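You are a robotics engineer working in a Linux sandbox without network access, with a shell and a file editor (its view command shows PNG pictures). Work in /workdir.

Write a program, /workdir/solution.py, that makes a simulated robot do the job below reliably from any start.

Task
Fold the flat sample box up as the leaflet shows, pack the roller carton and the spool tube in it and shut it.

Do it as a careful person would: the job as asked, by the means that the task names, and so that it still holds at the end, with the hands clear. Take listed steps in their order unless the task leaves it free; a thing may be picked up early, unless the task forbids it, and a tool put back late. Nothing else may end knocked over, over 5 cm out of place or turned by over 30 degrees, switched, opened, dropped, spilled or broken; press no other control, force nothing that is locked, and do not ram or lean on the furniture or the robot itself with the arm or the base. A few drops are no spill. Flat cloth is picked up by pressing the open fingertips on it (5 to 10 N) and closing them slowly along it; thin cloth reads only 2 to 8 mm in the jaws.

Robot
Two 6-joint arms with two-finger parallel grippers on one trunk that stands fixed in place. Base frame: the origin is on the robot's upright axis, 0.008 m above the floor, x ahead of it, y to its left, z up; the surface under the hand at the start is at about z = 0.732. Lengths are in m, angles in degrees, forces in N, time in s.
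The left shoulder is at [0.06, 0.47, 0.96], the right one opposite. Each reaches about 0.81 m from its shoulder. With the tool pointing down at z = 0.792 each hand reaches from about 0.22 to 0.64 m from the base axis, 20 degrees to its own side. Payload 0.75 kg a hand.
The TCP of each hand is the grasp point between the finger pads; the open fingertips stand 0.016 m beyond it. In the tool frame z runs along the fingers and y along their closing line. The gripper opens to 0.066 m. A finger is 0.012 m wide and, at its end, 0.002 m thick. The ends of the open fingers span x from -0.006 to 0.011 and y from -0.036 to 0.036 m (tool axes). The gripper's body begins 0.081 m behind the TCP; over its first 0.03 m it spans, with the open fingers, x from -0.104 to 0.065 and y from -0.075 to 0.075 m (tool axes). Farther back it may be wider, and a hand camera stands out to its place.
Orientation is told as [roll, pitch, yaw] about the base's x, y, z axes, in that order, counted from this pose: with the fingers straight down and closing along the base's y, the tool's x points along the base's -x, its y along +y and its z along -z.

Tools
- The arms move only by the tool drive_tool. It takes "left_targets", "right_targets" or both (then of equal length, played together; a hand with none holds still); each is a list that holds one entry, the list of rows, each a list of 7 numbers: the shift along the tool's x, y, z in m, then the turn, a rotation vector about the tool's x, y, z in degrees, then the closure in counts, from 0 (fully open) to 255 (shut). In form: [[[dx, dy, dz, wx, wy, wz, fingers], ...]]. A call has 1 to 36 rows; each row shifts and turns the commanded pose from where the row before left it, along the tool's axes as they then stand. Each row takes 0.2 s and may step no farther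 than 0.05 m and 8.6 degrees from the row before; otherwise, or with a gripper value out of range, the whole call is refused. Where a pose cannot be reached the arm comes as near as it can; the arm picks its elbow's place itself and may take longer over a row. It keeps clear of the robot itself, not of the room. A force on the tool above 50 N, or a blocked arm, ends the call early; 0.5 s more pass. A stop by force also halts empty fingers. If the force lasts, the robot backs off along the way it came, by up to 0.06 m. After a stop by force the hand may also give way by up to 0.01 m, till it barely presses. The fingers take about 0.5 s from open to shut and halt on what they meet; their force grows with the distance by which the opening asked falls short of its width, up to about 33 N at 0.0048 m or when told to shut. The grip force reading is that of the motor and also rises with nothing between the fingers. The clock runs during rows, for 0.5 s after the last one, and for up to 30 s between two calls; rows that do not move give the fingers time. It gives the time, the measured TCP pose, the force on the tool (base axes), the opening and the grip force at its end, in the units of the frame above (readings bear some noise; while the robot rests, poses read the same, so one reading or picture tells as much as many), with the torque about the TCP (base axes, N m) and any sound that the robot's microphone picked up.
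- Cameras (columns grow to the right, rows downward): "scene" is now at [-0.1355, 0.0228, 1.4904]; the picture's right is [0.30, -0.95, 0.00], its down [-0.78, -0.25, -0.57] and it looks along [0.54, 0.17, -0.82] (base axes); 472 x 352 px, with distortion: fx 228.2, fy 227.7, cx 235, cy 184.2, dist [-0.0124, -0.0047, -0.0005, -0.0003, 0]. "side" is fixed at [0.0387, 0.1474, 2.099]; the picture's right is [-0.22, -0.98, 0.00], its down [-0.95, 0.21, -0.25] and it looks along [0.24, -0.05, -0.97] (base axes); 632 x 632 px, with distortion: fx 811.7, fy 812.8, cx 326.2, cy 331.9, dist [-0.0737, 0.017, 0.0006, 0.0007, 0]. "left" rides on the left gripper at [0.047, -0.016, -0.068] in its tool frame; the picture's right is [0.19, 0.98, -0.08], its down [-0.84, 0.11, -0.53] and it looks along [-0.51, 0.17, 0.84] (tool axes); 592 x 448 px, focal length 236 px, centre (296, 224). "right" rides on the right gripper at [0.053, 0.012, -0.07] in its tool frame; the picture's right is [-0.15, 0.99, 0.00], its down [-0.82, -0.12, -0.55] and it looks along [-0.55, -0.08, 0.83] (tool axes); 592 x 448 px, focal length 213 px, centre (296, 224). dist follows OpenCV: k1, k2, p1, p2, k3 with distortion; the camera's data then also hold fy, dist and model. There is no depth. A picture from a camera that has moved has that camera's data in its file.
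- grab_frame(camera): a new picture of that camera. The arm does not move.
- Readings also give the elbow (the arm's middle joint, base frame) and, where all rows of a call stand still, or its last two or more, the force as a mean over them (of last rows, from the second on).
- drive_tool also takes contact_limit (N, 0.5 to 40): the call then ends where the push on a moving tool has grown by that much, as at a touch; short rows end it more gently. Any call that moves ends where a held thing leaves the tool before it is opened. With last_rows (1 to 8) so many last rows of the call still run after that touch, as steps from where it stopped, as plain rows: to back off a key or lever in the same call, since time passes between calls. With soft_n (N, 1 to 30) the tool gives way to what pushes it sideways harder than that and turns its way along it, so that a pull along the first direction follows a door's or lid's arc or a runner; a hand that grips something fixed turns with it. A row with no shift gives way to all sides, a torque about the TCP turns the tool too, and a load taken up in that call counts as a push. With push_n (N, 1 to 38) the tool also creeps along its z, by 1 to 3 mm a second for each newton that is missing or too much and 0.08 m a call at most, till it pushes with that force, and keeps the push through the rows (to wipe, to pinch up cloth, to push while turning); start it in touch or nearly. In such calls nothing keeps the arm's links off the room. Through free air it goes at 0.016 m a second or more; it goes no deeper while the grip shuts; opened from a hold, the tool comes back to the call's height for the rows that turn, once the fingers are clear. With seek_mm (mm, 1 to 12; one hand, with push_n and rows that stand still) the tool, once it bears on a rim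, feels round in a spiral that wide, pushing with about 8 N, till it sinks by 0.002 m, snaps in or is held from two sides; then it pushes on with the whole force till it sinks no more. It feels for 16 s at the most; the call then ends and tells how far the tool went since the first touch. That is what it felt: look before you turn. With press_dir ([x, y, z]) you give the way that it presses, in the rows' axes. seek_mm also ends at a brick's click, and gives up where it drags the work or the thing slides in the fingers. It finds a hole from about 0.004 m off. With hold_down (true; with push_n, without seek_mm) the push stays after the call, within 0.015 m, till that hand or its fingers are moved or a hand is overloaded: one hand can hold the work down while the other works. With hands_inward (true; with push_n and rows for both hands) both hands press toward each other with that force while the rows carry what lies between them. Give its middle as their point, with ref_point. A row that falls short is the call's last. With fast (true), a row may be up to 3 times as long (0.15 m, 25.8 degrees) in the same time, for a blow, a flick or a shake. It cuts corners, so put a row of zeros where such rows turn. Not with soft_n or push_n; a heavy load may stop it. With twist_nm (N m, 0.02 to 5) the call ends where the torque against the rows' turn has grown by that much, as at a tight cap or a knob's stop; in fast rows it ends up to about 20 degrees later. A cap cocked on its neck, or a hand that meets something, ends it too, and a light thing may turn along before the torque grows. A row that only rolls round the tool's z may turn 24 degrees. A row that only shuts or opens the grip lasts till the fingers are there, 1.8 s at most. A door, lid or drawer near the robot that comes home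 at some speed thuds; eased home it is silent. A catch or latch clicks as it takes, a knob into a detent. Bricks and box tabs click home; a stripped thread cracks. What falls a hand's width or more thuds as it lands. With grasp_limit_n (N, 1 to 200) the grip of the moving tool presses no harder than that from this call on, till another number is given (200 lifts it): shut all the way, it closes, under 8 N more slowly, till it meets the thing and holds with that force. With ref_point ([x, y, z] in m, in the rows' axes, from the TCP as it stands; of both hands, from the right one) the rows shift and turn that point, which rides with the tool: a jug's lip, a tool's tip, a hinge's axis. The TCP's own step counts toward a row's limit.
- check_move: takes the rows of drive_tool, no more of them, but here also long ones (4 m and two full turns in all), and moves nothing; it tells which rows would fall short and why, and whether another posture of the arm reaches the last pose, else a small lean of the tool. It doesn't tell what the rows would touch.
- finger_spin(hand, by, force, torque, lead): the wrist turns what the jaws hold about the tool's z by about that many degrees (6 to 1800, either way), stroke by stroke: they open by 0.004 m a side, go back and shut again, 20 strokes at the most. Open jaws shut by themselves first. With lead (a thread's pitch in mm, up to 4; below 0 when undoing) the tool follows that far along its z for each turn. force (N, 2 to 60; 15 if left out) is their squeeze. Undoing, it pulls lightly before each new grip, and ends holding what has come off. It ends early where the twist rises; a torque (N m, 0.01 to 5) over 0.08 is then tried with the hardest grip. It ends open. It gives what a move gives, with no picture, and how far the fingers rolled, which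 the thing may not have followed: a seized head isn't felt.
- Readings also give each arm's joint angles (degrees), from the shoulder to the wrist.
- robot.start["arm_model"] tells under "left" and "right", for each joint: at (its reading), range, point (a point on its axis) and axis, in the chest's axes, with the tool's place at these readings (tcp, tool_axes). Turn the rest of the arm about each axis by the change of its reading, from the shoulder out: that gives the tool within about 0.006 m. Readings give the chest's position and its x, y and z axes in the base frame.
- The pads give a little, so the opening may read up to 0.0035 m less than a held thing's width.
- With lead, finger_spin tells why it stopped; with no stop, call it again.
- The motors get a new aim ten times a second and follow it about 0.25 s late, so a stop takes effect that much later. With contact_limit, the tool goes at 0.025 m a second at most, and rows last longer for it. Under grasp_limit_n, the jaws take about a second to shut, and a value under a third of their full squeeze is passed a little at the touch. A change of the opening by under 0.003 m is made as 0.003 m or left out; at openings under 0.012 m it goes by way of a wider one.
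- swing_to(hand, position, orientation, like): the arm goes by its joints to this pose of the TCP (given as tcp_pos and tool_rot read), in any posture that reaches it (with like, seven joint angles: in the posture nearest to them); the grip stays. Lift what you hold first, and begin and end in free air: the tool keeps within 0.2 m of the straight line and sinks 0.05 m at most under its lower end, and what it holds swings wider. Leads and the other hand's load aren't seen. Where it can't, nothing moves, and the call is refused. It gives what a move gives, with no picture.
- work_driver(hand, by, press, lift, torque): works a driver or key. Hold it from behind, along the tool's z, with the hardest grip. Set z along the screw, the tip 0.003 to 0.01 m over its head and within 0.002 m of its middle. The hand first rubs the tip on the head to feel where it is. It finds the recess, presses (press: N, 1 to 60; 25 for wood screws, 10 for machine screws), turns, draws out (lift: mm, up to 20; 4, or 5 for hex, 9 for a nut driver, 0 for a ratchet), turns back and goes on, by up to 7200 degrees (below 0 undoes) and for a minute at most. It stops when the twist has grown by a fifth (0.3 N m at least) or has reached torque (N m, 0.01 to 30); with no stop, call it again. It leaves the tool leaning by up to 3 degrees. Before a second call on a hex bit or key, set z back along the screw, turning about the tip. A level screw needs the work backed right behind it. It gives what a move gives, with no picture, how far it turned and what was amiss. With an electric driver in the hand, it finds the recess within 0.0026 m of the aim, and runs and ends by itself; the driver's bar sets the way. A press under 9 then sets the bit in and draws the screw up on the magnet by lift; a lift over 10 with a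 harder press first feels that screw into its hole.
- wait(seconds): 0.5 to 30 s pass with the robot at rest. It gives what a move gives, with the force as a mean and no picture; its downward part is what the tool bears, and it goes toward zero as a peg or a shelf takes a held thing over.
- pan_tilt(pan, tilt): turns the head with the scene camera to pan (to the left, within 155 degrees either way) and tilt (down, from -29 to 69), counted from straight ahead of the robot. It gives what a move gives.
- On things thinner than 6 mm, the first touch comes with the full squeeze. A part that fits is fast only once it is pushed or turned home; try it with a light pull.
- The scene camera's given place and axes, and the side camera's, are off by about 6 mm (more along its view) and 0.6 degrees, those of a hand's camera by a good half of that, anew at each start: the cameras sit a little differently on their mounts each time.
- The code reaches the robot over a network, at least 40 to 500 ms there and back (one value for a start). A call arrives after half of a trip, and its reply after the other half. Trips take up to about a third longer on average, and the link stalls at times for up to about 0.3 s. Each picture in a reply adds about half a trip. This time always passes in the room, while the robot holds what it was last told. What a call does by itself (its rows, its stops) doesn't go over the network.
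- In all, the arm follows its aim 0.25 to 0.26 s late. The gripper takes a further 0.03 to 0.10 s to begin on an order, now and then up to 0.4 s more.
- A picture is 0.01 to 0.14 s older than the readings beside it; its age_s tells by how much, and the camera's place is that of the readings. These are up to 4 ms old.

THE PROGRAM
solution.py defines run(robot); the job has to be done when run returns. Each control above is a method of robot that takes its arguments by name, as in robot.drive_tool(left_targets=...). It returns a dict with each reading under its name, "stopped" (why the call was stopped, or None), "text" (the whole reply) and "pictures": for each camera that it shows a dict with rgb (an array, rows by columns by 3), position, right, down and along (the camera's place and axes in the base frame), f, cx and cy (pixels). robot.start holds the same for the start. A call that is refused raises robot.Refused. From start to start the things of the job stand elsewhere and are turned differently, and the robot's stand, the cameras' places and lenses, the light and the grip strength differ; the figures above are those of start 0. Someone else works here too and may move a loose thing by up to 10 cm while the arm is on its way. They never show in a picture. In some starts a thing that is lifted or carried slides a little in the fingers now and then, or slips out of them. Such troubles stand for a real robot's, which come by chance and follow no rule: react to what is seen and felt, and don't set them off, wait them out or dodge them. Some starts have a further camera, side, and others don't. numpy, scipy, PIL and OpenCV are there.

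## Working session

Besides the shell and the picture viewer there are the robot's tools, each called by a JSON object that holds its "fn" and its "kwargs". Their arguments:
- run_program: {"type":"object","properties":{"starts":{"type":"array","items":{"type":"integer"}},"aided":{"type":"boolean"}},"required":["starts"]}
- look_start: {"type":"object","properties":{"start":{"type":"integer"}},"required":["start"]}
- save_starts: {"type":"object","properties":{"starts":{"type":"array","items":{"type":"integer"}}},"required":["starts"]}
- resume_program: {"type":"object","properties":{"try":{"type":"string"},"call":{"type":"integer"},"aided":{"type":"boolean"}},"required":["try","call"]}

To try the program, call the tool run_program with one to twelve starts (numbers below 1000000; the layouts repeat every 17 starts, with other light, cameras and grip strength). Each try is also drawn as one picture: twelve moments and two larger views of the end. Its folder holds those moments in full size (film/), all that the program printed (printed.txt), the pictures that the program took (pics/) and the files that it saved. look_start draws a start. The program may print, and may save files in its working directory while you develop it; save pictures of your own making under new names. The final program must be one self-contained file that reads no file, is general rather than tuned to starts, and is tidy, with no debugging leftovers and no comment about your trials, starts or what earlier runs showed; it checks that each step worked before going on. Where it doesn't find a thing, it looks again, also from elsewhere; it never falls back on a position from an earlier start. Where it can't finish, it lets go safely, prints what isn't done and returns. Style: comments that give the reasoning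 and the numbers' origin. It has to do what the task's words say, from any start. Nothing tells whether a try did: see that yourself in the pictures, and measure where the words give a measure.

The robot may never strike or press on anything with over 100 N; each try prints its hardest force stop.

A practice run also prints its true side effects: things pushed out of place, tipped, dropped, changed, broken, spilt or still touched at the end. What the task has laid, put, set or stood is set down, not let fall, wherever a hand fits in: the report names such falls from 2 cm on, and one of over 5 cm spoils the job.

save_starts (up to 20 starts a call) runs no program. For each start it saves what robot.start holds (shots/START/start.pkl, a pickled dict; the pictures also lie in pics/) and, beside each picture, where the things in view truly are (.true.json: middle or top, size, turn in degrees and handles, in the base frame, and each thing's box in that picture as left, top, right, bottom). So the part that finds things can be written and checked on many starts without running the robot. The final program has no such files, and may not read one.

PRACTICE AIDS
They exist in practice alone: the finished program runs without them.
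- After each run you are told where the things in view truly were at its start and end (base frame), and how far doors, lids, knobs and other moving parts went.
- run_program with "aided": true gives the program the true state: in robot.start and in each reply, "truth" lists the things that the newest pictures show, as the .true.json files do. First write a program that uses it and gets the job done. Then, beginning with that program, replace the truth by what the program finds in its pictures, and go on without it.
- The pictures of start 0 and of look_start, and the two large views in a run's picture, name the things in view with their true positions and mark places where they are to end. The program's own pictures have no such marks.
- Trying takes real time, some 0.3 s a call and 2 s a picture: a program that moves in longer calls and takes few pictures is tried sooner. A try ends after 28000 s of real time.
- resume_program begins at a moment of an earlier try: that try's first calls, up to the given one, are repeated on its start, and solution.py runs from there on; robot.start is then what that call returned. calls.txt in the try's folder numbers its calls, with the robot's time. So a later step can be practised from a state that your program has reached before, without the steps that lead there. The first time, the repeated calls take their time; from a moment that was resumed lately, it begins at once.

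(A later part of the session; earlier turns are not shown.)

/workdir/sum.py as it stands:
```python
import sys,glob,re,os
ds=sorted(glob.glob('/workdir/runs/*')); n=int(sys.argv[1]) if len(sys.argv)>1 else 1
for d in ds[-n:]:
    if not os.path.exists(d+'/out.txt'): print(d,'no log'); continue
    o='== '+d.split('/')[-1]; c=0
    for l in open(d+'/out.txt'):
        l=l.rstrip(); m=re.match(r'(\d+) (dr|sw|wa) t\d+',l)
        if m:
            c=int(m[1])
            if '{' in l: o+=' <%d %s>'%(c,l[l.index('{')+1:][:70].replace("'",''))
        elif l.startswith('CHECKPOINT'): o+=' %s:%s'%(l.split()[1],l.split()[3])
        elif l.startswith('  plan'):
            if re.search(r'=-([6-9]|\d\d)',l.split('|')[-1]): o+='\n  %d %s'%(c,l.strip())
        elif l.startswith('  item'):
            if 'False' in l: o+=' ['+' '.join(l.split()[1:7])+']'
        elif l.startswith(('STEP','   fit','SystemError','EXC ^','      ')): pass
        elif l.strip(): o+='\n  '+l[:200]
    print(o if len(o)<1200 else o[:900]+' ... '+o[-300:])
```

{"fn": "run_program", "kwargs": {"starts": [10,35,13,37,40,42,46,50], "aided": true}}

```text
start 10: the program ran to its end; ended at 1540 s after 538 calls; force stops 0; side effects: none; picture: runs/059_start10/film.png
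truly, at the start (base frame, m): flat sample box middle [0.424, -0.06, 0.74], turned 171.0 degrees; roller carton middle [0.443, 0.253, 0.748], turned 38.0 degrees; flat sample box inside top [0.424, -0.062, 0.741], turned 171.0 degrees; spool tube middle [0.319, 0.177, 0.749], turned 81.0 degrees; flat sample box right side middle [0.314, -0.043, 0.74], turned to 0.0 degrees (shut 90.0, open 0.0); flat sample box right back ear middle [0.3, -0.14, 0.74], turned to 0.0 degrees (shut 90.0, open 0.0); flat sample box right front ear middle [0.33, 0.056, 0.74], turned to -0.0 degrees (shut 90.0, open 0.0); flat sample box back wall middle [0.409, -0.157, 0.74], turned to -0.0 degrees (shut 90.0, open 0.0); flat sample box right lid wing middle [0.295, -0.237, 0.74], turned to 0.0 degrees (shut 90.0, open 0.0); flat sample box front wall middle [0.439, 0.037, 0.74], turned to -0.0 degrees (shut 90.0, open 0.0); flat sample box wall top middle [0.443, 0.064, 0.74], turned to -0.0 degrees (shut 90.0, open 0.0); flat sample box lid middle [0.395, -0.249, 0.74], turned to 0.0 degrees (shut 90.0, open 0.0); flat sample box inner wall middle [0.447, 0.091, 0.74], turned to 0.0 degrees (shut 90.0, open 0.0); flat sample box left side middle [0.533, -0.077, 0.74], turned to 0.0 degrees (shut 90.0, open 0.0); flat sample box left back ear middle [0.518, -0.173, 0.74], turned to 0.0 degrees (shut 90.0, open 0.0); flat sample box left front ear middle [0.548, 0.022, 0.74], turned to -0.0 degrees (shut 90.0, open 0.0)
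truly, at the end (base frame, m): flat sample box middle [0.368, 0.015, 0.74], turned 159.0 degrees; roller carton middle [0.362, -0.007, 0.751], turned -21.0 degrees; flat sample box inside top [0.367, 0.014, 0.741], turned 159.0 degrees; spool tube middle [0.349, -0.039, 0.752], turned -21.0 degrees; flat sample box back wall middle [0.34, -0.055, 0.764], turned to 87.4 degrees (shut 90.0, open 0.0); flat sample box left back ear middle [0.398, -0.073, 0.764], turned to 89.4 degrees (shut 90.0, open 0.0); flat sample box lid middle [0.365, 0.008, 0.786], turned to 94.1 degrees (shut 90.0, open 0.0); flat sample box right front ear middle [0.34, 0.102, 0.764], turned to 89.6 degrees (shut 90.0, open 0.0); flat sample box right lid wing middle [0.289, 0.041, 0.768], turned to 87.8 degrees (shut 90.0, open 0.0); flat sample box right side middle [0.287, 0.046, 0.764], turned to 89.7 degrees (shut 90.0, open 0.0); flat sample box wall top middle [0.393, 0.081, 0.788], turned to 90.9 degrees (shut 90.0, open 0.0); flat sample box left lid wing middle [0.443, -0.019, 0.768], turned to 87.8 degrees (shut 90.0, open 0.0); flat sample box left side middle [0.448, -0.016, 0.764], turned to 89.7 degrees (shut 90.0, open 0.0); flat sample box front wall middle [0.394, 0.084, 0.764], turned to 89.4 degrees (shut 90.0, open 0.0)
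truly, parts that move: flat sample box right side turns from 90 (shut) to 0 (open) degrees: 0 at the start, 0 to 128.4 on the way, 89.7 at the end; flat sample box right back ear turns from 90 (shut) to 0 (open) degrees: 0 at the start, 0 to 144.9 on the way, 90 at the end; flat sample box right front ear turns from 90 (shut) to 0 (open) degrees: -0 at the start, -0 to 130 on the way, 89.6 at the end; flat sample box back wall turns from 90 (shut) to 0 (open) degrees: -0 at the start, -1.3 to 90.5 on the way, 87.4 at the end; flat sample box right lid wing turns from 90 (shut) to 0 (open) degrees: 0 at the start, 0 to 124.1 on the way, 87.8 at the end; flat sample box front wall turns from 90 (shut) to 0 (open) degrees: -0 at the start, -1.1 to 90.9 on the way, 89.4 at the end; flat sample box wall top turns from 90 (shut) to 0 (open) degrees: -0 at the start, -0.2 to 97.4 on the way, 90.9 at the end; flat sample box lid turns from 90 (shut) to 0 (open) degrees: 0 at the start, -0.3 to 94.9 on the way, 94.1 at the end
DONE

start 35: the program ran to its end; ended at 1458 s after 506 calls; force stops 0; side effects: none; picture: runs/059_start35/film.png
truly, at the start (base frame, m): flat sample box middle [0.312, -0.116, 0.746], turned 158.0 degrees; roller carton middle [0.377, 0.145, 0.754], turned 40.0 degrees; flat sample box inside top [0.311, -0.117, 0.747], turned 158.0 degrees; spool tube middle [0.547, 0.207, 0.755], turned 34.0 degrees; flat sample box inner wall middle [0.368, 0.026, 0.746], turned to 0.0 degrees (shut 90.0, open 0.0); flat sample box right side middle [0.209, -0.075, 0.746], turned to 0.0 degrees (shut 90.0, open 0.0); flat sample box front wall middle [0.348, -0.024, 0.746], turned to -0.0 degrees (shut 90.0, open 0.0); flat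 sample box wall top middle [0.358, 0.001, 0.746], turned to -0.0 degrees (shut 90.0, open 0.0); flat sample box right front ear middle [0.246, 0.018, 0.746], turned to -0.0 degrees (shut 90.0, open 0.0); flat sample box back wall middle [0.276, -0.207, 0.746], turned to -0.0 degrees (shut 90.0, open 0.0); flat sample box right back ear middle [0.173, -0.166, 0.746], turned to 0.0 degrees (shut 90.0, open 0.0); flat sample box left side middle [0.415, -0.156, 0.746], turned to 0.0 degrees (shut 90.0, open 0.0); flat sample box left front ear middle [0.452, -0.063, 0.746], turned to -0.0 degrees (shut 90.0, open 0.0); flat sample box left back ear middle [0.379, -0.247, 0.746], turned to 0.0 degrees (shut 90.0, open 0.0); flat sample box lid middle [0.242, -0.293, 0.746], turned to 0.0 degrees (shut 90.0, open 0.0); flat sample box right lid wing middle [0.147, -0.259, 0.746], turned to 0.0 degrees (shut 90.0, open 0.0)
truly, at the end (base frame, m): flat sample box middle [0.371, 0.032, 0.746], turned 160.0 degrees; roller carton middle [0.379, 0.044, 0.757], turned -19.0 degrees; flat sample box inside top [0.371, 0.03, 0.747], turned 160.0 degrees; spool tube middle [0.366, -0.005, 0.758], turned -17.0 degrees; flat sample box back wall middle [0.345, -0.039, 0.77], turned to 87.5 degrees (shut 90.0, open 0.0); flat sample box left back ear middle [0.403, -0.055, 0.77], turned to 89.4 degrees (shut 90.0, open 0.0); flat sample box right front ear middle [0.342, 0.118, 0.77], turned to 89.6 degrees (shut 90.0, open 0.0); flat sample box lid middle [0.369, 0.025, 0.791], turned to 95.2 degrees (shut 90.0, open 0.0); flat sample box wall top middle [0.396, 0.098, 0.794], turned to 89.9 degrees (shut 90.0, open 0.0); flat sample box front wall middle [0.397, 0.102, 0.77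], turned to 89.4 degrees (shut 90.0, open 0.0); flat sample box inner wall middle [0.395, 0.095, 0.77], turned to 89.3 degrees (shut 90.0, open 0.0); flat sample box right side middle [0.29, 0.062, 0.77], turned to 89.7 degrees (shut 90.0, open 0.0); flat sample box lid flap middle [0.393, 0.091, 0.768], turned to 84.4 degrees (shut 90.0, open 0.0)
truly, parts that move: flat sample box inner wall turns from 90 (shut) to 0 (open) degrees: 0 at the start, 0 to 112.4 on the way, 89.3 at the end; flat sample box right side turns from 90 (shut) to 0 (open) degrees: 0 at the start, 0 to 129.1 on the way, 89.7 at the end; flat sample box front wall turns from 90 (shut) to 0 (open) degrees: -0 at the start, -2.3 to 90.6 on the way, 89.4 at the end; flat sample box wall top turns from 90 (shut) to 0 (open) degrees: -0 at the start, -0.1 to 97.2 on the way, 89.9 at the end; flat sample box right front ear turns from 90 (shut) to 0 (open) degrees: -0 at the start, -0.2 to 129.1 on the way, 89.6 at the end; flat sample box back wall turns from 90 (shut) to 0 (open) degrees: -0 at the start, -1.6 to 90.6 on the way, 87.5 at the end; flat sample box right back ear turns from 90 (shut) to 0 (open) degrees: 0 at the start, 0 to 144.6 on the way, 90 at the end; flat sample box left side turns from 90 (shut) to 0 (open) degrees: 0 at the start, 0 to 130.3 on the way, 89.9 at the end
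DONE

start 13: the program ran to its end; ended at 1311 s after 512 calls; force stops 0; side effects: none; picture: runs/059_start13/film.png
truly, at the start (base frame, m): flat sample box middle [0.42, -0.037, 0.735], turned 148.0 degrees; roller carton middle [0.435, 0.181, 0.744], turned 43.0 degrees; flat sample box inside top [0.419, -0.038, 0.737], turned 148.0 degrees; spool tube middle [0.6, 0.228, 0.745], turned 26.0 degrees; flat sample box back wall middle [0.367, -0.12, 0.735], turned to -0.0 degrees (shut 90.0, open 0.0); flat sample box right back ear middle [0.274, -0.061, 0.735], turned to 0.0 degrees (shut 90.0, open 0.0); flat sample box lid middle [0.318, -0.199, 0.735], turned to 0.0 degrees (shut 90.0, open 0.0); flat sample box right lid wing middle [0.231, -0.148, 0.735], turned to 0.0 degrees (shut 90.0, open 0.0); flat sample box right side middle [0.326, 0.022, 0.735], turned to 0.0 degrees (shut 90.0, open 0.0); flat sample box left back ear middle [0.461, -0.178, 0.735], turned to 0.0 degrees (shut 90.0, open 0.0); flat sample box left lid wing middle [0.401, -0.254, 0.735], turned to 0.0 degrees (shut 90.0, open 0.0); flat sample box right front ear middle [0.379, 0.107, 0.735], turned to -0.0 degrees (shut 90.0, open 0.0); flat sample box lid flap middle [0.271, -0.274, 0.735], turned to 0.0 degrees (shut 90.0, open 0.0); flat sample box left side middle [0.513, -0.095, 0.735], turned to 0.0 degrees (shut 90.0, open 0.0); flat sample box inner wall middle [0.501, 0.093, 0.735], turned to 0.0 degrees (shut 90.0, open 0.0); flat sample box front wall middle [0.472, 0.047, 0.735], turned to -0.0 degrees (shut 90.0, open 0.0)
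truly, at the end (base frame, m): flat sample box middle [0.359, 0.008, 0.735], turned 164.0 degrees; roller carton middle [0.363, 0.023, 0.747], turned 164.0 degrees; flat sample box inside top [0.358, 0.006, 0.737], turned 164.0 degrees; spool tube middle [0.347, -0.027, 0.748], turned -16.0 degrees; flat sample box right back ear middle [0.282, -0.044, 0.759], turned to 89.4 degrees (shut 90.0, open 0.0); flat sample box back wall middle [0.338, -0.065, 0.759], turned to 87.4 degrees (shut 90.0, open 0.0); flat sample box left back ear middle [0.397, -0.077, 0.759], turned to 89.4 degrees (shut 90.0, open 0.0); flat sample box lid middle [0.357, 0.001, 0.782], turned to 93.2 degrees (shut 90.0, open 0.0); flat sample box right lid wing middle [0.278, 0.026, 0.764], turned to 87.8 degrees (shut 90.0, open 0.0); flat sample box right side middle [0.275, 0.031, 0.759], turned to 89.6 degrees (shut 90.0, open 0.0); flat sample box left lid wing middle [0.437, -0.019, 0.764], turned to 87.8 degrees (shut 90.0, open 0.0); flat sample box right front ear middle [0.323, 0.092, 0.759], turned to 89.6 degrees (shut 90.0, open 0.0); flat sample box left side middle [0.442, -0.016, 0.759], turned to 90.0 degrees (shut 90.0, open 0.0)
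truly, parts that move: flat sample box back wall turns from 90 (shut) to 0 (open) degrees: -0 at the start, -1.3 to 90.5 on the way, 87.4 at the end; flat sample box right back ear turns from 90 (shut) to 0 (open) degrees: 0 at the start, 0 to 145.3 on the way, 89.4 at the end; flat sample box lid turns from 90 (shut) to 0 (open) degrees: 0 at the start, -3.2 to 93.2 on the way, 93.2 at the end; flat sample box right lid wing turns from 90 (shut) to 0 (open) degrees: 0 at the start, -0.6 to 124 on the way, 87.8 at the end; flat sample box right side turns from 90 (shut) to 0 (open) degrees: 0 at the start, 0 to 122.2 on the way, 89.6 at the end; flat sample box left back ear turns from 90 (shut) to 0 (open) degrees: 0 at the start, -0.8 to 144.8 on the way, 89.4 at the end; flat sample box left lid wing turns from 90 (shut) to 0 (open) degrees: 0 at the start, -1.8 to 124.7 on the way, 87.8 at the end; flat sample box right front ear turns from 90 (shut) to 0 (open) degrees: -0 at the start, -0 to 130.5 on the way, 89.6 at the end
DONE

start 37: the program ran to its end; ended at 1115 s after 448 calls; force stops 0; side effects: sample box right side is still touched; picture: runs/059_start37/film.png
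truly, at the start (base frame, m): flat sample box middle [0.3, -0.12, 0.751], turned -163.0 degrees; roller carton middle [0.47, 0.259, 0.76], turned -135.0 degrees; flat sample box inside top [0.301, -0.121, 0.753], turned -163.0 degrees; spool tube middle [0.257, 0.238, 0.761], turned 149.0 degrees; flat sample box left side middle [0.406, -0.088, 0.751], turned to 0.0 degrees (shut 90.0, open 0.0); flat sample box front wall middle [0.272, -0.025, 0.751], turned to -0.0 degrees (shut 90.0, open 0.0); flat sample box left front ear middle [0.378, 0.008, 0.751], turned to -0.0 degrees (shut 90.0, open 0.0); flat sample box back wall middle [0.328, -0.214, 0.751], turned to -0.0 degrees (shut 90.0, open 0.0); flat sample box wall top middle [0.264, 0.001, 0.751], turned to -0.0 degrees (shut 90.0, open 0.0); flat sample box left back ear middle [0.434, -0.182, 0.751], turned to 0.0 degrees (shut 90.0, open 0.0); flat sample box inner wall middle [0.257, 0.027, 0.751], turned to 0.0 degrees (shut 90.0, open 0.0); flat sample box right side middle [0.194, -0.151, 0.751], turned to 0.0 degrees (shut 90.0, open 0.0); flat sample box right front ear middle [0.166, -0.055, 0.751], turned to -0.0 degrees (shut 90.0, open 0.0); flat sample box right back ear middle [0.222, -0.245, 0.751], turned to 0.0 degrees (shut 90.0, open 0.0); flat sample box lid middle [0.354, -0.303, 0.751], turned to 0.0 degrees (shut 90.0, open 0.0); flat sample box left lid wing middle [0.451, -0.277, 0.751], turned to 0.0 degrees (shut 90.0, open 0.0)
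truly, at the end (base frame, m): flat sample box middle [0.366, 0.003, 0.751], turned 166.0 degrees; roller carton middle [0.37, 0.017, 0.763], turned 166.0 degrees; flat sample box inside top [0.365, 0.001, 0.753], turned 166.0 degrees; spool tube middle [0.354, -0.03, 0.764], turned -14.0 degrees; flat sample box right side middle [0.282, 0.024, 0.775], turned to 89.3 degrees (shut 90.0, open 0.0); flat sample box right front ear middle [0.327, 0.086, 0.775], turned to 89.6 degrees (shut 90.0, open 0.0); flat sample box lid flap middle [0.317, -0.189, 0.906], turned to 51.0 degrees (shut 90.0, open 0.0); flat sample box left lid wing middle [0.415, -0.158, 0.849], turned to 72.9 degrees (shut 90.0, open 0.0); flat sample box wall top middle [0.383, 0.072, 0.799], turned to 88.9 degrees (shut 90.0, open 0.0); flat sample box inner wall middle [0.382, 0.068, 0.776], turned to 90.3 degrees (shut 90.0, open 0.0); flat sample box lid middle [0.327, -0.147, 0.836], turned to 5.3 degrees (shut 90.0, open 0.0); flat sample box front wall middle [0.384, 0.075, 0.775], turned to 89.4 degrees (shut 90.0, open 0.0); flat sample box right back ear middle [0.29, -0.053, 0.775], turned to 85.6 degrees (shut 90.0, open 0.0); flat sample box left front ear middle [0.439, 0.057, 0.776], turned to 89.6 degrees (shut 90.0, open 0.0); flat sample box back wall middle [0.343, -0.086, 0.768], turned to 43.1 degrees (shut 90.0, open 0.0); flat sample box right lid wing middle [0.245, -0.115, 0.849], turned to 72.1 degrees (shut 90.0, open 0.0)
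truly, parts that move: flat sample box left side turns from 90 (shut) to 0 (open) degrees: 0 at the start, 0 to 128.3 on the way, 89.1 at the end; flat sample box front wall turns from 90 (shut) to 0 (open) degrees: -0 at the start, -0.7 to 91.4 on the way, 89.4 at the end; flat sample box left front ear turns from 90 (shut) to 0 (open) degrees: -0 at the start, -0 to 129.6 on the way, 89.6 at the end; flat sample box back wall turns from 90 (shut) to 0 (open) degrees: -0 at the start, -1.2 to 90.6 on the way, 43.1 at the end; flat sample box wall top turns from 90 (shut) to 0 (open) degrees: -0 at the start, -0.1 to 88.9 on the way, 88.9 at the end; flat sample box left back ear turns from 90 (shut) to 0 (open) degrees: 0 at the start, -0.5 to 145.9 on the way, 85.7 at the end; flat sample box inner wall turns from 90 (shut) to 0 (open) degrees: 0 at the start, 0 to 110.8 on the way, 90.3 at the end; flat sample box right side turns from 90 (shut) to 0 (open) degrees: 0 at the start, 0 to 122.7 on the way, 89.3 at the end
EXC

start 40: the program ran to its end; ended at 1261 s after 469 calls; force stops 0; side effects: none; picture: runs/059_start40/film.png
truly, at the start (base frame, m): flat sample box middle [0.322, -0.118, 0.741], turned 164.0 degrees; roller carton middle [0.449, 0.192, 0.749], turned -133.0 degrees; flat sample box inside top [0.322, -0.119, 0.742], turned 164.0 degrees; spool tube middle [0.319, 0.207, 0.75], turned 37.0 degrees; flat sample box inner wall middle [0.365, 0.029, 0.741], turned to 0.0 degrees (shut 90.0, open 0.0); flat sample box back wall middle [0.294, -0.212, 0.741], turned to -0.0 degrees (shut 90.0, open 0.0); flat sample box wall top middle [0.358, 0.003, 0.741], turned to -0.0 degrees (shut 90.0, open 0.0); flat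 sample box left side middle [0.428, -0.149, 0.741], turned to 0.0 degrees (shut 90.0, open 0.0); flat sample box left back ear middle [0.401, -0.243, 0.741], turned to 0.0 degrees (shut 90.0, open 0.0); flat sample box right side middle [0.216, -0.087, 0.741], turned to 0.0 degrees (shut 90.0, open 0.0); flat sample box right back ear middle [0.189, -0.18, 0.741], turned to 0.0 degrees (shut 90.0, open 0.0); flat sample box front wall middle [0.35, -0.023, 0.741], turned to -0.0 degrees (shut 90.0, open 0.0); flat sample box lid middle [0.268, -0.301, 0.741], turned to 0.0 degrees (shut 90.0, open 0.0); flat sample box right front ear middle [0.244, 0.009, 0.741], turned to -0.0 degrees (shut 90.0, open 0.0); flat sample box left front ear middle [0.456, -0.053, 0.741], turned to -0.0 degrees (shut 90.0, open 0.0); flat sample box left lid wing middle [0.363, -0.332, 0.741], turned to 0.0 degrees (shut 90.0, open 0.0)
truly, at the end (base frame, m): flat sample box middle [0.359, 0.009, 0.741], turned 164.0 degrees; roller carton middle [0.36, 0.023, 0.752], turned -17.0 degrees; flat sample box inside top [0.358, 0.007, 0.742], turned 164.0 degrees; spool tube middle [0.347, -0.029, 0.753], turned -16.0 degrees; flat sample box right back ear middle [0.282, -0.042, 0.765], turned to 89.7 degrees (shut 90.0, open 0.0); flat sample box back wall middle [0.338, -0.062, 0.765], turned to 90.2 degrees (shut 90.0, open 0.0); flat sample box left back ear middle [0.396, -0.076, 0.765], turned to 89.7 degrees (shut 90.0, open 0.0); flat sample box lid middle [0.358, 0.004, 0.788], turned to 89.9 degrees (shut 90.0, open 0.0); flat sample box right lid wing middle [0.279, 0.03, 0.77], turned to 87.8 degrees (shut 90.0, open 0.0); flat sample box right side middle [0.276, 0.033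, 0.765], turned to 89.7 degrees (shut 90.0, open 0.0); flat sample box left lid wing middle [0.438, -0.017, 0.77], turned to 87.7 degrees (shut 90.0, open 0.0); flat sample box right front ear middle [0.324, 0.093, 0.765], turned to 89.6 degrees (shut 90.0, open 0.0); flat sample box left side middle [0.442, -0.016, 0.765], turned to 89.2 degrees (shut 90.0, open 0.0); flat sample box wall top middle [0.379, 0.077, 0.789], turned to 89.8 degrees (shut 90.0, open 0.0)
truly, parts that move: flat sample box inner wall turns from 90 (shut) to 0 (open) degrees: 0 at the start, 0 to 111.5 on the way, 89.3 at the end; flat sample box back wall turns from 90 (shut) to 0 (open) degrees: -0 at the start, -1.4 to 90.6 on the way, 90.2 at the end; flat sample box wall top turns from 90 (shut) to 0 (open) degrees: -0 at the start, -0.1 to 97.3 on the way, 89.8 at the end; flat sample box left side turns from 90 (shut) to 0 (open) degrees: 0 at the start, 0 to 129.2 on the way, 89.2 at the end; flat sample box left back ear turns from 90 (shut) to 0 (open) degrees: 0 at the start, -0.8 to 144.1 on the way, 89.7 at the end; flat sample box right side turns from 90 (shut) to 0 (open) degrees: 0 at the start, 0 to 128.9 on the way, 89.7 at the end; flat sample box right back ear turns from 90 (shut) to 0 (open) degrees: 0 at the start, 0 to 144.9 on the way, 89.7 at the end; flat sample box front wall turns from 90 (shut) to 0 (open) degrees: -0 at the start, -0.6 to 90.7 on the way, 89.4 at the end
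DONE

start 42: the program ran to its end; ended at 1318 s after 530 calls; force stops 0; side effects: none; picture: runs/059_start42/film.png
truly, at the start (base frame, m): flat sample box middle [0.4, -0.109, 0.75], turned -169.0 degrees; roller carton middle [0.566, 0.138, 0.759], turned 32.0 degrees; flat sample box inside top [0.401, -0.111, 0.752], turned -169.0 degrees; spool tube middle [0.325, 0.177, 0.76], turned 152.0 degrees; flat sample box right side middle [0.292, -0.131, 0.75], turned to 0.0 degrees (shut 90.0, open 0.0); flat sample box right front ear middle [0.272, -0.033, 0.75], turned to -0.0 degrees (shut 90.0, open 0.0); flat sample box front wall middle [0.381, -0.013, 0.75], turned to -0.0 degrees (shut 90.0, open 0.0); flat sample box right back ear middle [0.311, -0.226, 0.75], turned to 0.0 degrees (shut 90.0, open 0.0); flat sample box wall top middle [0.376, 0.014, 0.75], turned to -0.0 degrees (shut 90.0, open 0.0); flat sample box back wall middle [0.419, -0.206, 0.75], turned to -0.0 degrees (shut 90.0, open 0.0); flat sample box inner wall middle [0.371, 0.041, 0.75], turned to 0.0 degrees (shut 90.0, open 0.0); flat sample box left side middle [0.509, -0.088, 0.75], turned to 0.0 degrees (shut 90.0, open 0.0); flat sample box left front ear middle [0.489, 0.01, 0.75], turned to -0.0 degrees (shut 90.0, open 0.0); flat sample box left back ear middle [0.527, -0.184, 0.75], turned to 0.0 degrees (shut 90.0, open 0.0); flat sample box right lid wing middle [0.34, -0.319, 0.75], turned to 0.0 degrees (shut 90.0, open 0.0); flat sample box lid middle [0.437, -0.297, 0.75], turned to 0.0 degrees (shut 90.0, open 0.0)
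truly, at the end (base frame, m): flat sample box middle [0.345, 0.01, 0.75], turned 161.0 degrees; roller carton middle [0.351, 0.02, 0.762], turned -18.0 degrees; flat sample box inside top [0.344, 0.008, 0.752], turned 161.0 degrees; spool tube middle [0.342, -0.029, 0.763], turned 163.0 degrees; flat sample box back wall middle [0.32, -0.061, 0.775], turned to 87.4 degrees (shut 90.0, open 0.0); flat sample box right back ear middle [0.265, -0.038, 0.775], turned to 89.4 degrees (shut 90.0, open 0.0); flat sample box left back ear middle [0.378, -0.076, 0.774], turned to 89.4 degrees (shut 90.0, open 0.0); flat sample box lid middle [0.342, 0.003, 0.797], turned to 93.8 degrees (shut 90.0, open 0.0); flat sample box right lid wing middle [0.265, 0.033, 0.779], turned to 87.7 degrees (shut 90.0, open 0.0); flat sample box right side middle [0.263, 0.038, 0.775], turned to 89.4 degrees (shut 90.0, open 0.0); flat sample box left lid wing middle [0.421, -0.021, 0.779], turned to 87.8 degrees (shut 90.0, open 0.0); flat sample box right front ear middle [0.313, 0.096, 0.775], turned to 89.6 degrees (shut 90.0, open 0.0); flat sample box left side middle [0.427, -0.018, 0.775], turned to 90.0 degrees (shut 90.0, open 0.0); flat sample box wall top middle [0.368, 0.077, 0.799], turned to 90.4 degrees (shut 90.0, open 0.0); flat sample box front wall middle [0.369, 0.08, 0.775], turned to 89.4 degrees (shut 90.0, open 0.0)
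truly, parts that move: flat sample box right side turns from 90 (shut) to 0 (open) degrees: 0 at the start, 0 to 121.1 on the way, 89.4 at the end; flat sample box right front ear turns from 90 (shut) to 0 (open) degrees: -0 at the start, -0 to 129.8 on the way, 89.6 at the end; flat sample box front wall turns from 90 (shut) to 0 (open) degrees: -0 at the start, -1.3 to 90.7 on the way, 89.4 at the end; flat sample box right back ear turns from 90 (shut) to 0 (open) degrees: 0 at the start, 0 to 144.4 on the way, 89.4 at the end; flat sample box wall top turns from 90 (shut) to 0 (open) degrees: -0 at the start, -0.1 to 98 on the way, 90.4 at the end; flat sample box back wall turns from 90 (shut) to 0 (open) degrees: -0 at the start, -1.4 to 90.5 on the way, 87.4 at the end; flat sample box inner wall turns from 90 (shut) to 0 (open) degrees: 0 at the start, 0 to 108.4 on the way, 88.9 at the end; flat sample box left side turns from 90 (shut) to 0 (open) degrees: 0 at the start, 0 to 127.4 on the way, 90 at the end
DONE

start 46: the program ran to its end; ended at 1179 s after 443 calls; force stops 0; side effects: none; picture: runs/059_start46/film.png
truly, at the start (base frame, m): flat sample box middle [0.304, -0.056, 0.746], turned -166.0 degrees; roller carton middle [0.398, 0.208, 0.754], turned -25.0 degrees; flat sample box inside top [0.304, -0.058, 0.747], turned -166.0 degrees; spool tube middle [0.542, 0.172, 0.755], turned 75.0 degrees; flat sample box back wall middle [0.327, -0.151, 0.746], turned to -0.0 degrees (shut 90.0, open 0.0); flat sample box left side middle [0.412, -0.03, 0.746], turned to 0.0 degrees (shut 90.0, open 0.0); flat sample box left back ear middle [0.435, -0.125, 0.746], turned to 0.0 degrees (shut 90.0, open 0.0);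 flat sample box front wall middle [0.281, 0.039, 0.746], turned to -0.0 degrees (shut 90.0, open 0.0); flat sample box right side middle [0.197, -0.082, 0.746], turned to 0.0 degrees (shut 90.0, open 0.0); flat sample box left front ear middle [0.388, 0.067, 0.746], turned to -0.0 degrees (shut 90.0, open 0.0); flat sample box wall top middle [0.274, 0.066, 0.746], turned to -0.0 degrees (shut 90.0, open 0.0); flat sample box right back ear middle [0.22, -0.177, 0.746], turned to 0.0 degrees (shut 90.0, open 0.0); flat sample box lid middle [0.35, -0.242, 0.746], turned to 0.0 degrees (shut 90.0, open 0.0); flat sample box inner wall middle [0.268, 0.092, 0.746], turned to 0.0 degrees (shut 90.0, open 0.0); flat sample box right front ear middle [0.173, 0.015, 0.746], turned to -0.0 degrees (shut 90.0, open 0.0); flat sample box left lid wing middle [0.448, -0.221, 0.746], turned to 0.0 degrees (shut 90.0, open 0.0)
truly, at the end (base frame, m): flat sample box middle [0.355, 0.011, 0.746], turned 163.0 degrees; roller carton middle [0.356, 0.023, 0.757], turned -17.0 degrees; flat sample box inside top [0.355, 0.009, 0.747], turned 163.0 degrees; spool tube middle [0.341, -0.028, 0.758], turned 163.0 degrees; flat sample box right back ear middle [0.278, -0.04, 0.77], turned to 89.8 degrees (shut 90.0, open 0.0); flat sample box back wall middle [0.334, -0.06, 0.77], turned to 90.3 degrees (shut 90.0, open 0.0); flat sample box left back ear middle [0.392, -0.074, 0.77], turned to 89.8 degrees (shut 90.0, open 0.0); flat sample box lid middle [0.354, 0.006, 0.791], turned to 92.1 degrees (shut 90.0, open 0.0); flat sample box right lid wing middle [0.276, 0.032, 0.772], turned to 87.8 degrees (shut 90.0, open 0.0); flat sample box right side middle [0.272, 0.036,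 0.77], turned to 89.7 degrees (shut 90.0, open 0.0); flat sample box right front ear middle [0.321, 0.095, 0.77], turned to 89.6 degrees (shut 90.0, open 0.0); flat sample box wall top middle [0.376, 0.079, 0.794], turned to 89.5 degrees (shut 90.0, open 0.0); flat sample box left lid wing middle [0.434, -0.015, 0.772], turned to 87.8 degrees (shut 90.0, open 0.0); flat sample box left side middle [0.439, -0.014, 0.77], turned to 89.4 degrees (shut 90.0, open 0.0); flat sample box front wall middle [0.377, 0.082, 0.77], turned to 89.4 degrees (shut 90.0, open 0.0)
truly, parts that move: flat sample box back wall turns from 90 (shut) to 0 (open) degrees: -0 at the start, -1.5 to 90.5 on the way, 90.3 at the end; flat sample box left side turns from 90 (shut) to 0 (open) degrees: 0 at the start, 0 to 129.6 on the way, 89.4 at the end; flat sample box left back ear turns from 90 (shut) to 0 (open) degrees: 0 at the start, 0 to 144.3 on the way, 89.8 at the end; flat sample box front wall turns from 90 (shut) to 0 (open) degrees: -0 at the start, -1.1 to 91.1 on the way, 89.4 at the end; flat sample box right side turns from 90 (shut) to 0 (open) degrees: 0 at the start, 0 to 122.8 on the way, 89.7 at the end; flat sample box left front ear turns from 90 (shut) to 0 (open) degrees: -0 at the start, -0.2 to 130.2 on the way, 89.6 at the end; flat sample box wall top turns from 90 (shut) to 0 (open) degrees: -0 at the start, -0.1 to 97.8 on the way, 89.5 at the end; flat sample box right back ear turns from 90 (shut) to 0 (open) degrees: 0 at the start, 0 to 144.1 on the way, 89.8 at the end
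DONE

start 50: the program ran to its end; ended at 1237 s after 449 calls; force stops 0; side effects: none; picture: runs/059_start50/film.png
truly, at the start (base frame, m): flat sample box middle [0.368, -0.003, 0.751], turned -162.0 degrees; roller carton middle [0.425, 0.213, 0.76], turned 137.0 degrees; flat sample box inside top [0.368, -0.005, 0.753], turned -162.0 degrees; spool tube middle [0.297, 0.218, 0.761], turned -178.0 degrees; flat sample box right side middle [0.262, -0.038, 0.751], turned to 0.0 degrees (shut 90.0, open 0.0); flat sample box right front ear middle [0.232, 0.058, 0.751], turned to -0.0 degrees (shut 90.0, open 0.0); flat sample box front wall middle [0.337, 0.09, 0.751], turned to -0.0 degrees (shut 90.0, open 0.0); flat sample box right back ear middle [0.292, -0.13, 0.751], turned to 0.0 degrees (shut 90.0, open 0.0); flat sample box wall top middle [0.329, 0.116, 0.751], turned to -0.0 degrees (shut 90.0, open 0.0); flat sample box back wall middle [0.398, -0.097, 0.751], turned to -0.0 degrees (shut 90.0, open 0.0); flat sample box inner wall middle [0.321, 0.142, 0.751], turned to 0.0 degrees (shut 90.0, open 0.0); flat sample box left side middle [0.473, 0.031, 0.751], turned to 0.0 degrees (shut 90.0, open 0.0); flat sample box left front ear middle [0.442, 0.126, 0.751], turned to -0.0 degrees (shut 90.0, open 0.0); flat sample box right lid wing middle [0.332, -0.219, 0.751], turned to 0.0 degrees (shut 90.0, open 0.0); flat sample box left back ear middle [0.503, -0.062, 0.751], turned to 0.0 degrees (shut 90.0, open 0.0); flat sample box lid middle [0.426, -0.185, 0.751], turned to 0.0 degrees (shut 90.0, open 0.0)
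truly, at the end (base frame, m): flat sample box middle [0.357, 0.007, 0.751], turned 162.0 degrees; roller carton middle [0.359, 0.02, 0.763], turned 163.0 degrees; spool tube middle [0.345, -0.029, 0.764], turned -17.0 degrees; flat sample box right back ear middle [0.278, -0.043, 0.776], turned to 89.5 degrees (shut 90.0, open 0.0); flat sample box back wall middle [0.334, -0.064, 0.776], turned to 88.6 degrees (shut 90.0, open 0.0); flat sample box left back ear middle [0.392, -0.079, 0.776], turned to 89.5 degrees (shut 90.0, open 0.0); flat sample box lid middle [0.355, 0.001, 0.798], turned to 92.8 degrees (shut 90.0, open 0.0); flat sample box right lid wing middle [0.277, 0.029, 0.78], turned to 87.8 degrees (shut 90.0, open 0.0); flat sample box right side middle [0.274, 0.033, 0.776], turned to 89.6 degrees (shut 90.0, open 0.0); flat sample box left lid wing middle [0.435, -0.021, 0.78], turned to 87.8 degrees (shut 90.0, open 0.0); flat sample box left side middle [0.439, -0.019, 0.776], turned to 89.6 degrees (shut 90.0, open 0.0); flat sample box right front ear middle [0.323, 0.092, 0.776], turned to 89.6 degrees (shut 90.0, open 0.0); flat sample box wall top middle [0.378, 0.075, 0.8], turned to 90.4 degrees (shut 90.0, open 0.0)
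truly, parts that move: flat sample box right side turns from 90 (shut) to 0 (open) degrees: 0 at the start, 0 to 121.9 on the way, 89.6 at the end; flat sample box right front ear turns from 90 (shut) to 0 (open) degrees: -0 at the start, -0 to 129.6 on the way, 89.6 at the end; flat sample box front wall turns from 90 (shut) to 0 (open) degrees: -0 at the start, -1.8 to 91.3 on the way, 89.4 at the end; flat sample box right back ear turns from 90 (shut) to 0 (open) degrees: 0 at the start, 0 to 144.9 on the way, 89.5 at the end; flat sample box wall top turns from 90 (shut) to 0 (open) degrees: -0 at the start, -0.1 to 97.8 on the way, 90.4 at the end; flat sample box back wall turns from 90 (shut) to 0 (open) degrees: -0 at the start, -1.3 to 90.5 on the way, 88.6 at the end; flat sample box inner wall turns from 90 (shut) to 0 (open) degrees: 0 at the start, 0 to 111.2 on the way, 88.9 at the end; flat sample box left side turns from 90 (shut) to 0 (open) degrees: 0 at the start, 0 to 128.8 on the way, 89.6 at the end
DONE
```

```bash
cd /workdir; rm -rf src_059; cp -r src src_059; sed -i "s/            if re.search(r'=-(\[3-9\]|\\\\d\\\\d)',l.split('|')\[-1\]):/            if re.search(r'=-([6-9]|\\\\d\\\\d)',l.split('|')[-1]):/" sum.py; python3 sum.py 8
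```

```text
== 059_start10 1:19 2:44 3:132 4:191 5:224 6:252 7:272 <289 heard: click, click}> 8:300 9:326 10:398 11:413 12:428
  MISHAP 449 the box is not where it was @ shut>tuck_flap>look
  MISHAP 467 the fingers have missed the card @ shut>bend_wing>bend>pinch 13:532
  DONE 2 back=87 lid=94 flap=86 wing+=88 wing-=88 top=91 inner=88
== 059_start13 1:18 2:31 3:150 4:227 5:261 6:289 7:309 <327 heard: click, click}> 8:338 9:364 10:436 11:452 12:467 13:506
  DONE 0 back=87 lid=93 flap=86 wing+=88 wing-=88 top=90 inner=89
== 059_start35 1:18 2:43 3:118 4:177 5:209 6:237 7:257 <275 heard: click, click}> 8:286 9:312 10:375 11:390 12:405
  MISHAP 427 the box is not where it was @ shut>tuck_flap>look 13:500
  DONE 1 back=88 lid=95 flap=84 wing+=88 wing-=88 top=90 inner=89
== 059_start37 1:18 2:43 3:115 4:176 5:210 6:238 7:258 <277 heard: click, click}> 8:289 9:315 10:370 11:385 12:400
  MISHAP 410 the box is not where it was @ shut>tuck_wings>look
  MISHAP 429 the box is not where it was @ shut>tuck_wings>look
  MISHAP 448 the box is not where it was @ shut>tuck_wings>look
== 059_start40 1:18 2:43 3:148 4:207 5:239 6:267 7:287 <304 heard: click, click}> 8:315 9:341 10:395 11:410 12:425 13:463
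  DONE 0 back=90 lid=90 flap=90 wing+=88 wing-=88 top=90 inner=89
== 059_start42 1:18 2:43 3:132 4:220 5:254 6:282 7:302 <319 heard: click, click}> 8:330 9:356 10:414 11:429 [433 spool left False [-96.9 -24.0]] [439 spool left False [6.0 1.4]] 12:456
  MISHAP 477 the box is not where it was @ shut>tuck_flap>look 13:524
  DONE 1 back=87 lid=94 flap=86 wing+=88 wing-=88 top=90 inner=89
== 059_start46 1:18 2:43 3:113 4:175 5:209 6:237 7:257 <275 heard: click, click}> 8:286 9:312 10:367 11:382 12:397 13:437
  DONE 0 back=90 lid=92 flap=88 wing+=88 wing-=88 top=90 inner=90
== 059_start50 1:18 2:43 3:117 4:179 5:213 6:241 7:261 <278 heard: click, click}> 8:289 9:315 10:370 11:385 12:400 13:443
  DONE 0 back=89 lid=93 flap=87 wing+=88 wing-=88 top=90 inner=89
```

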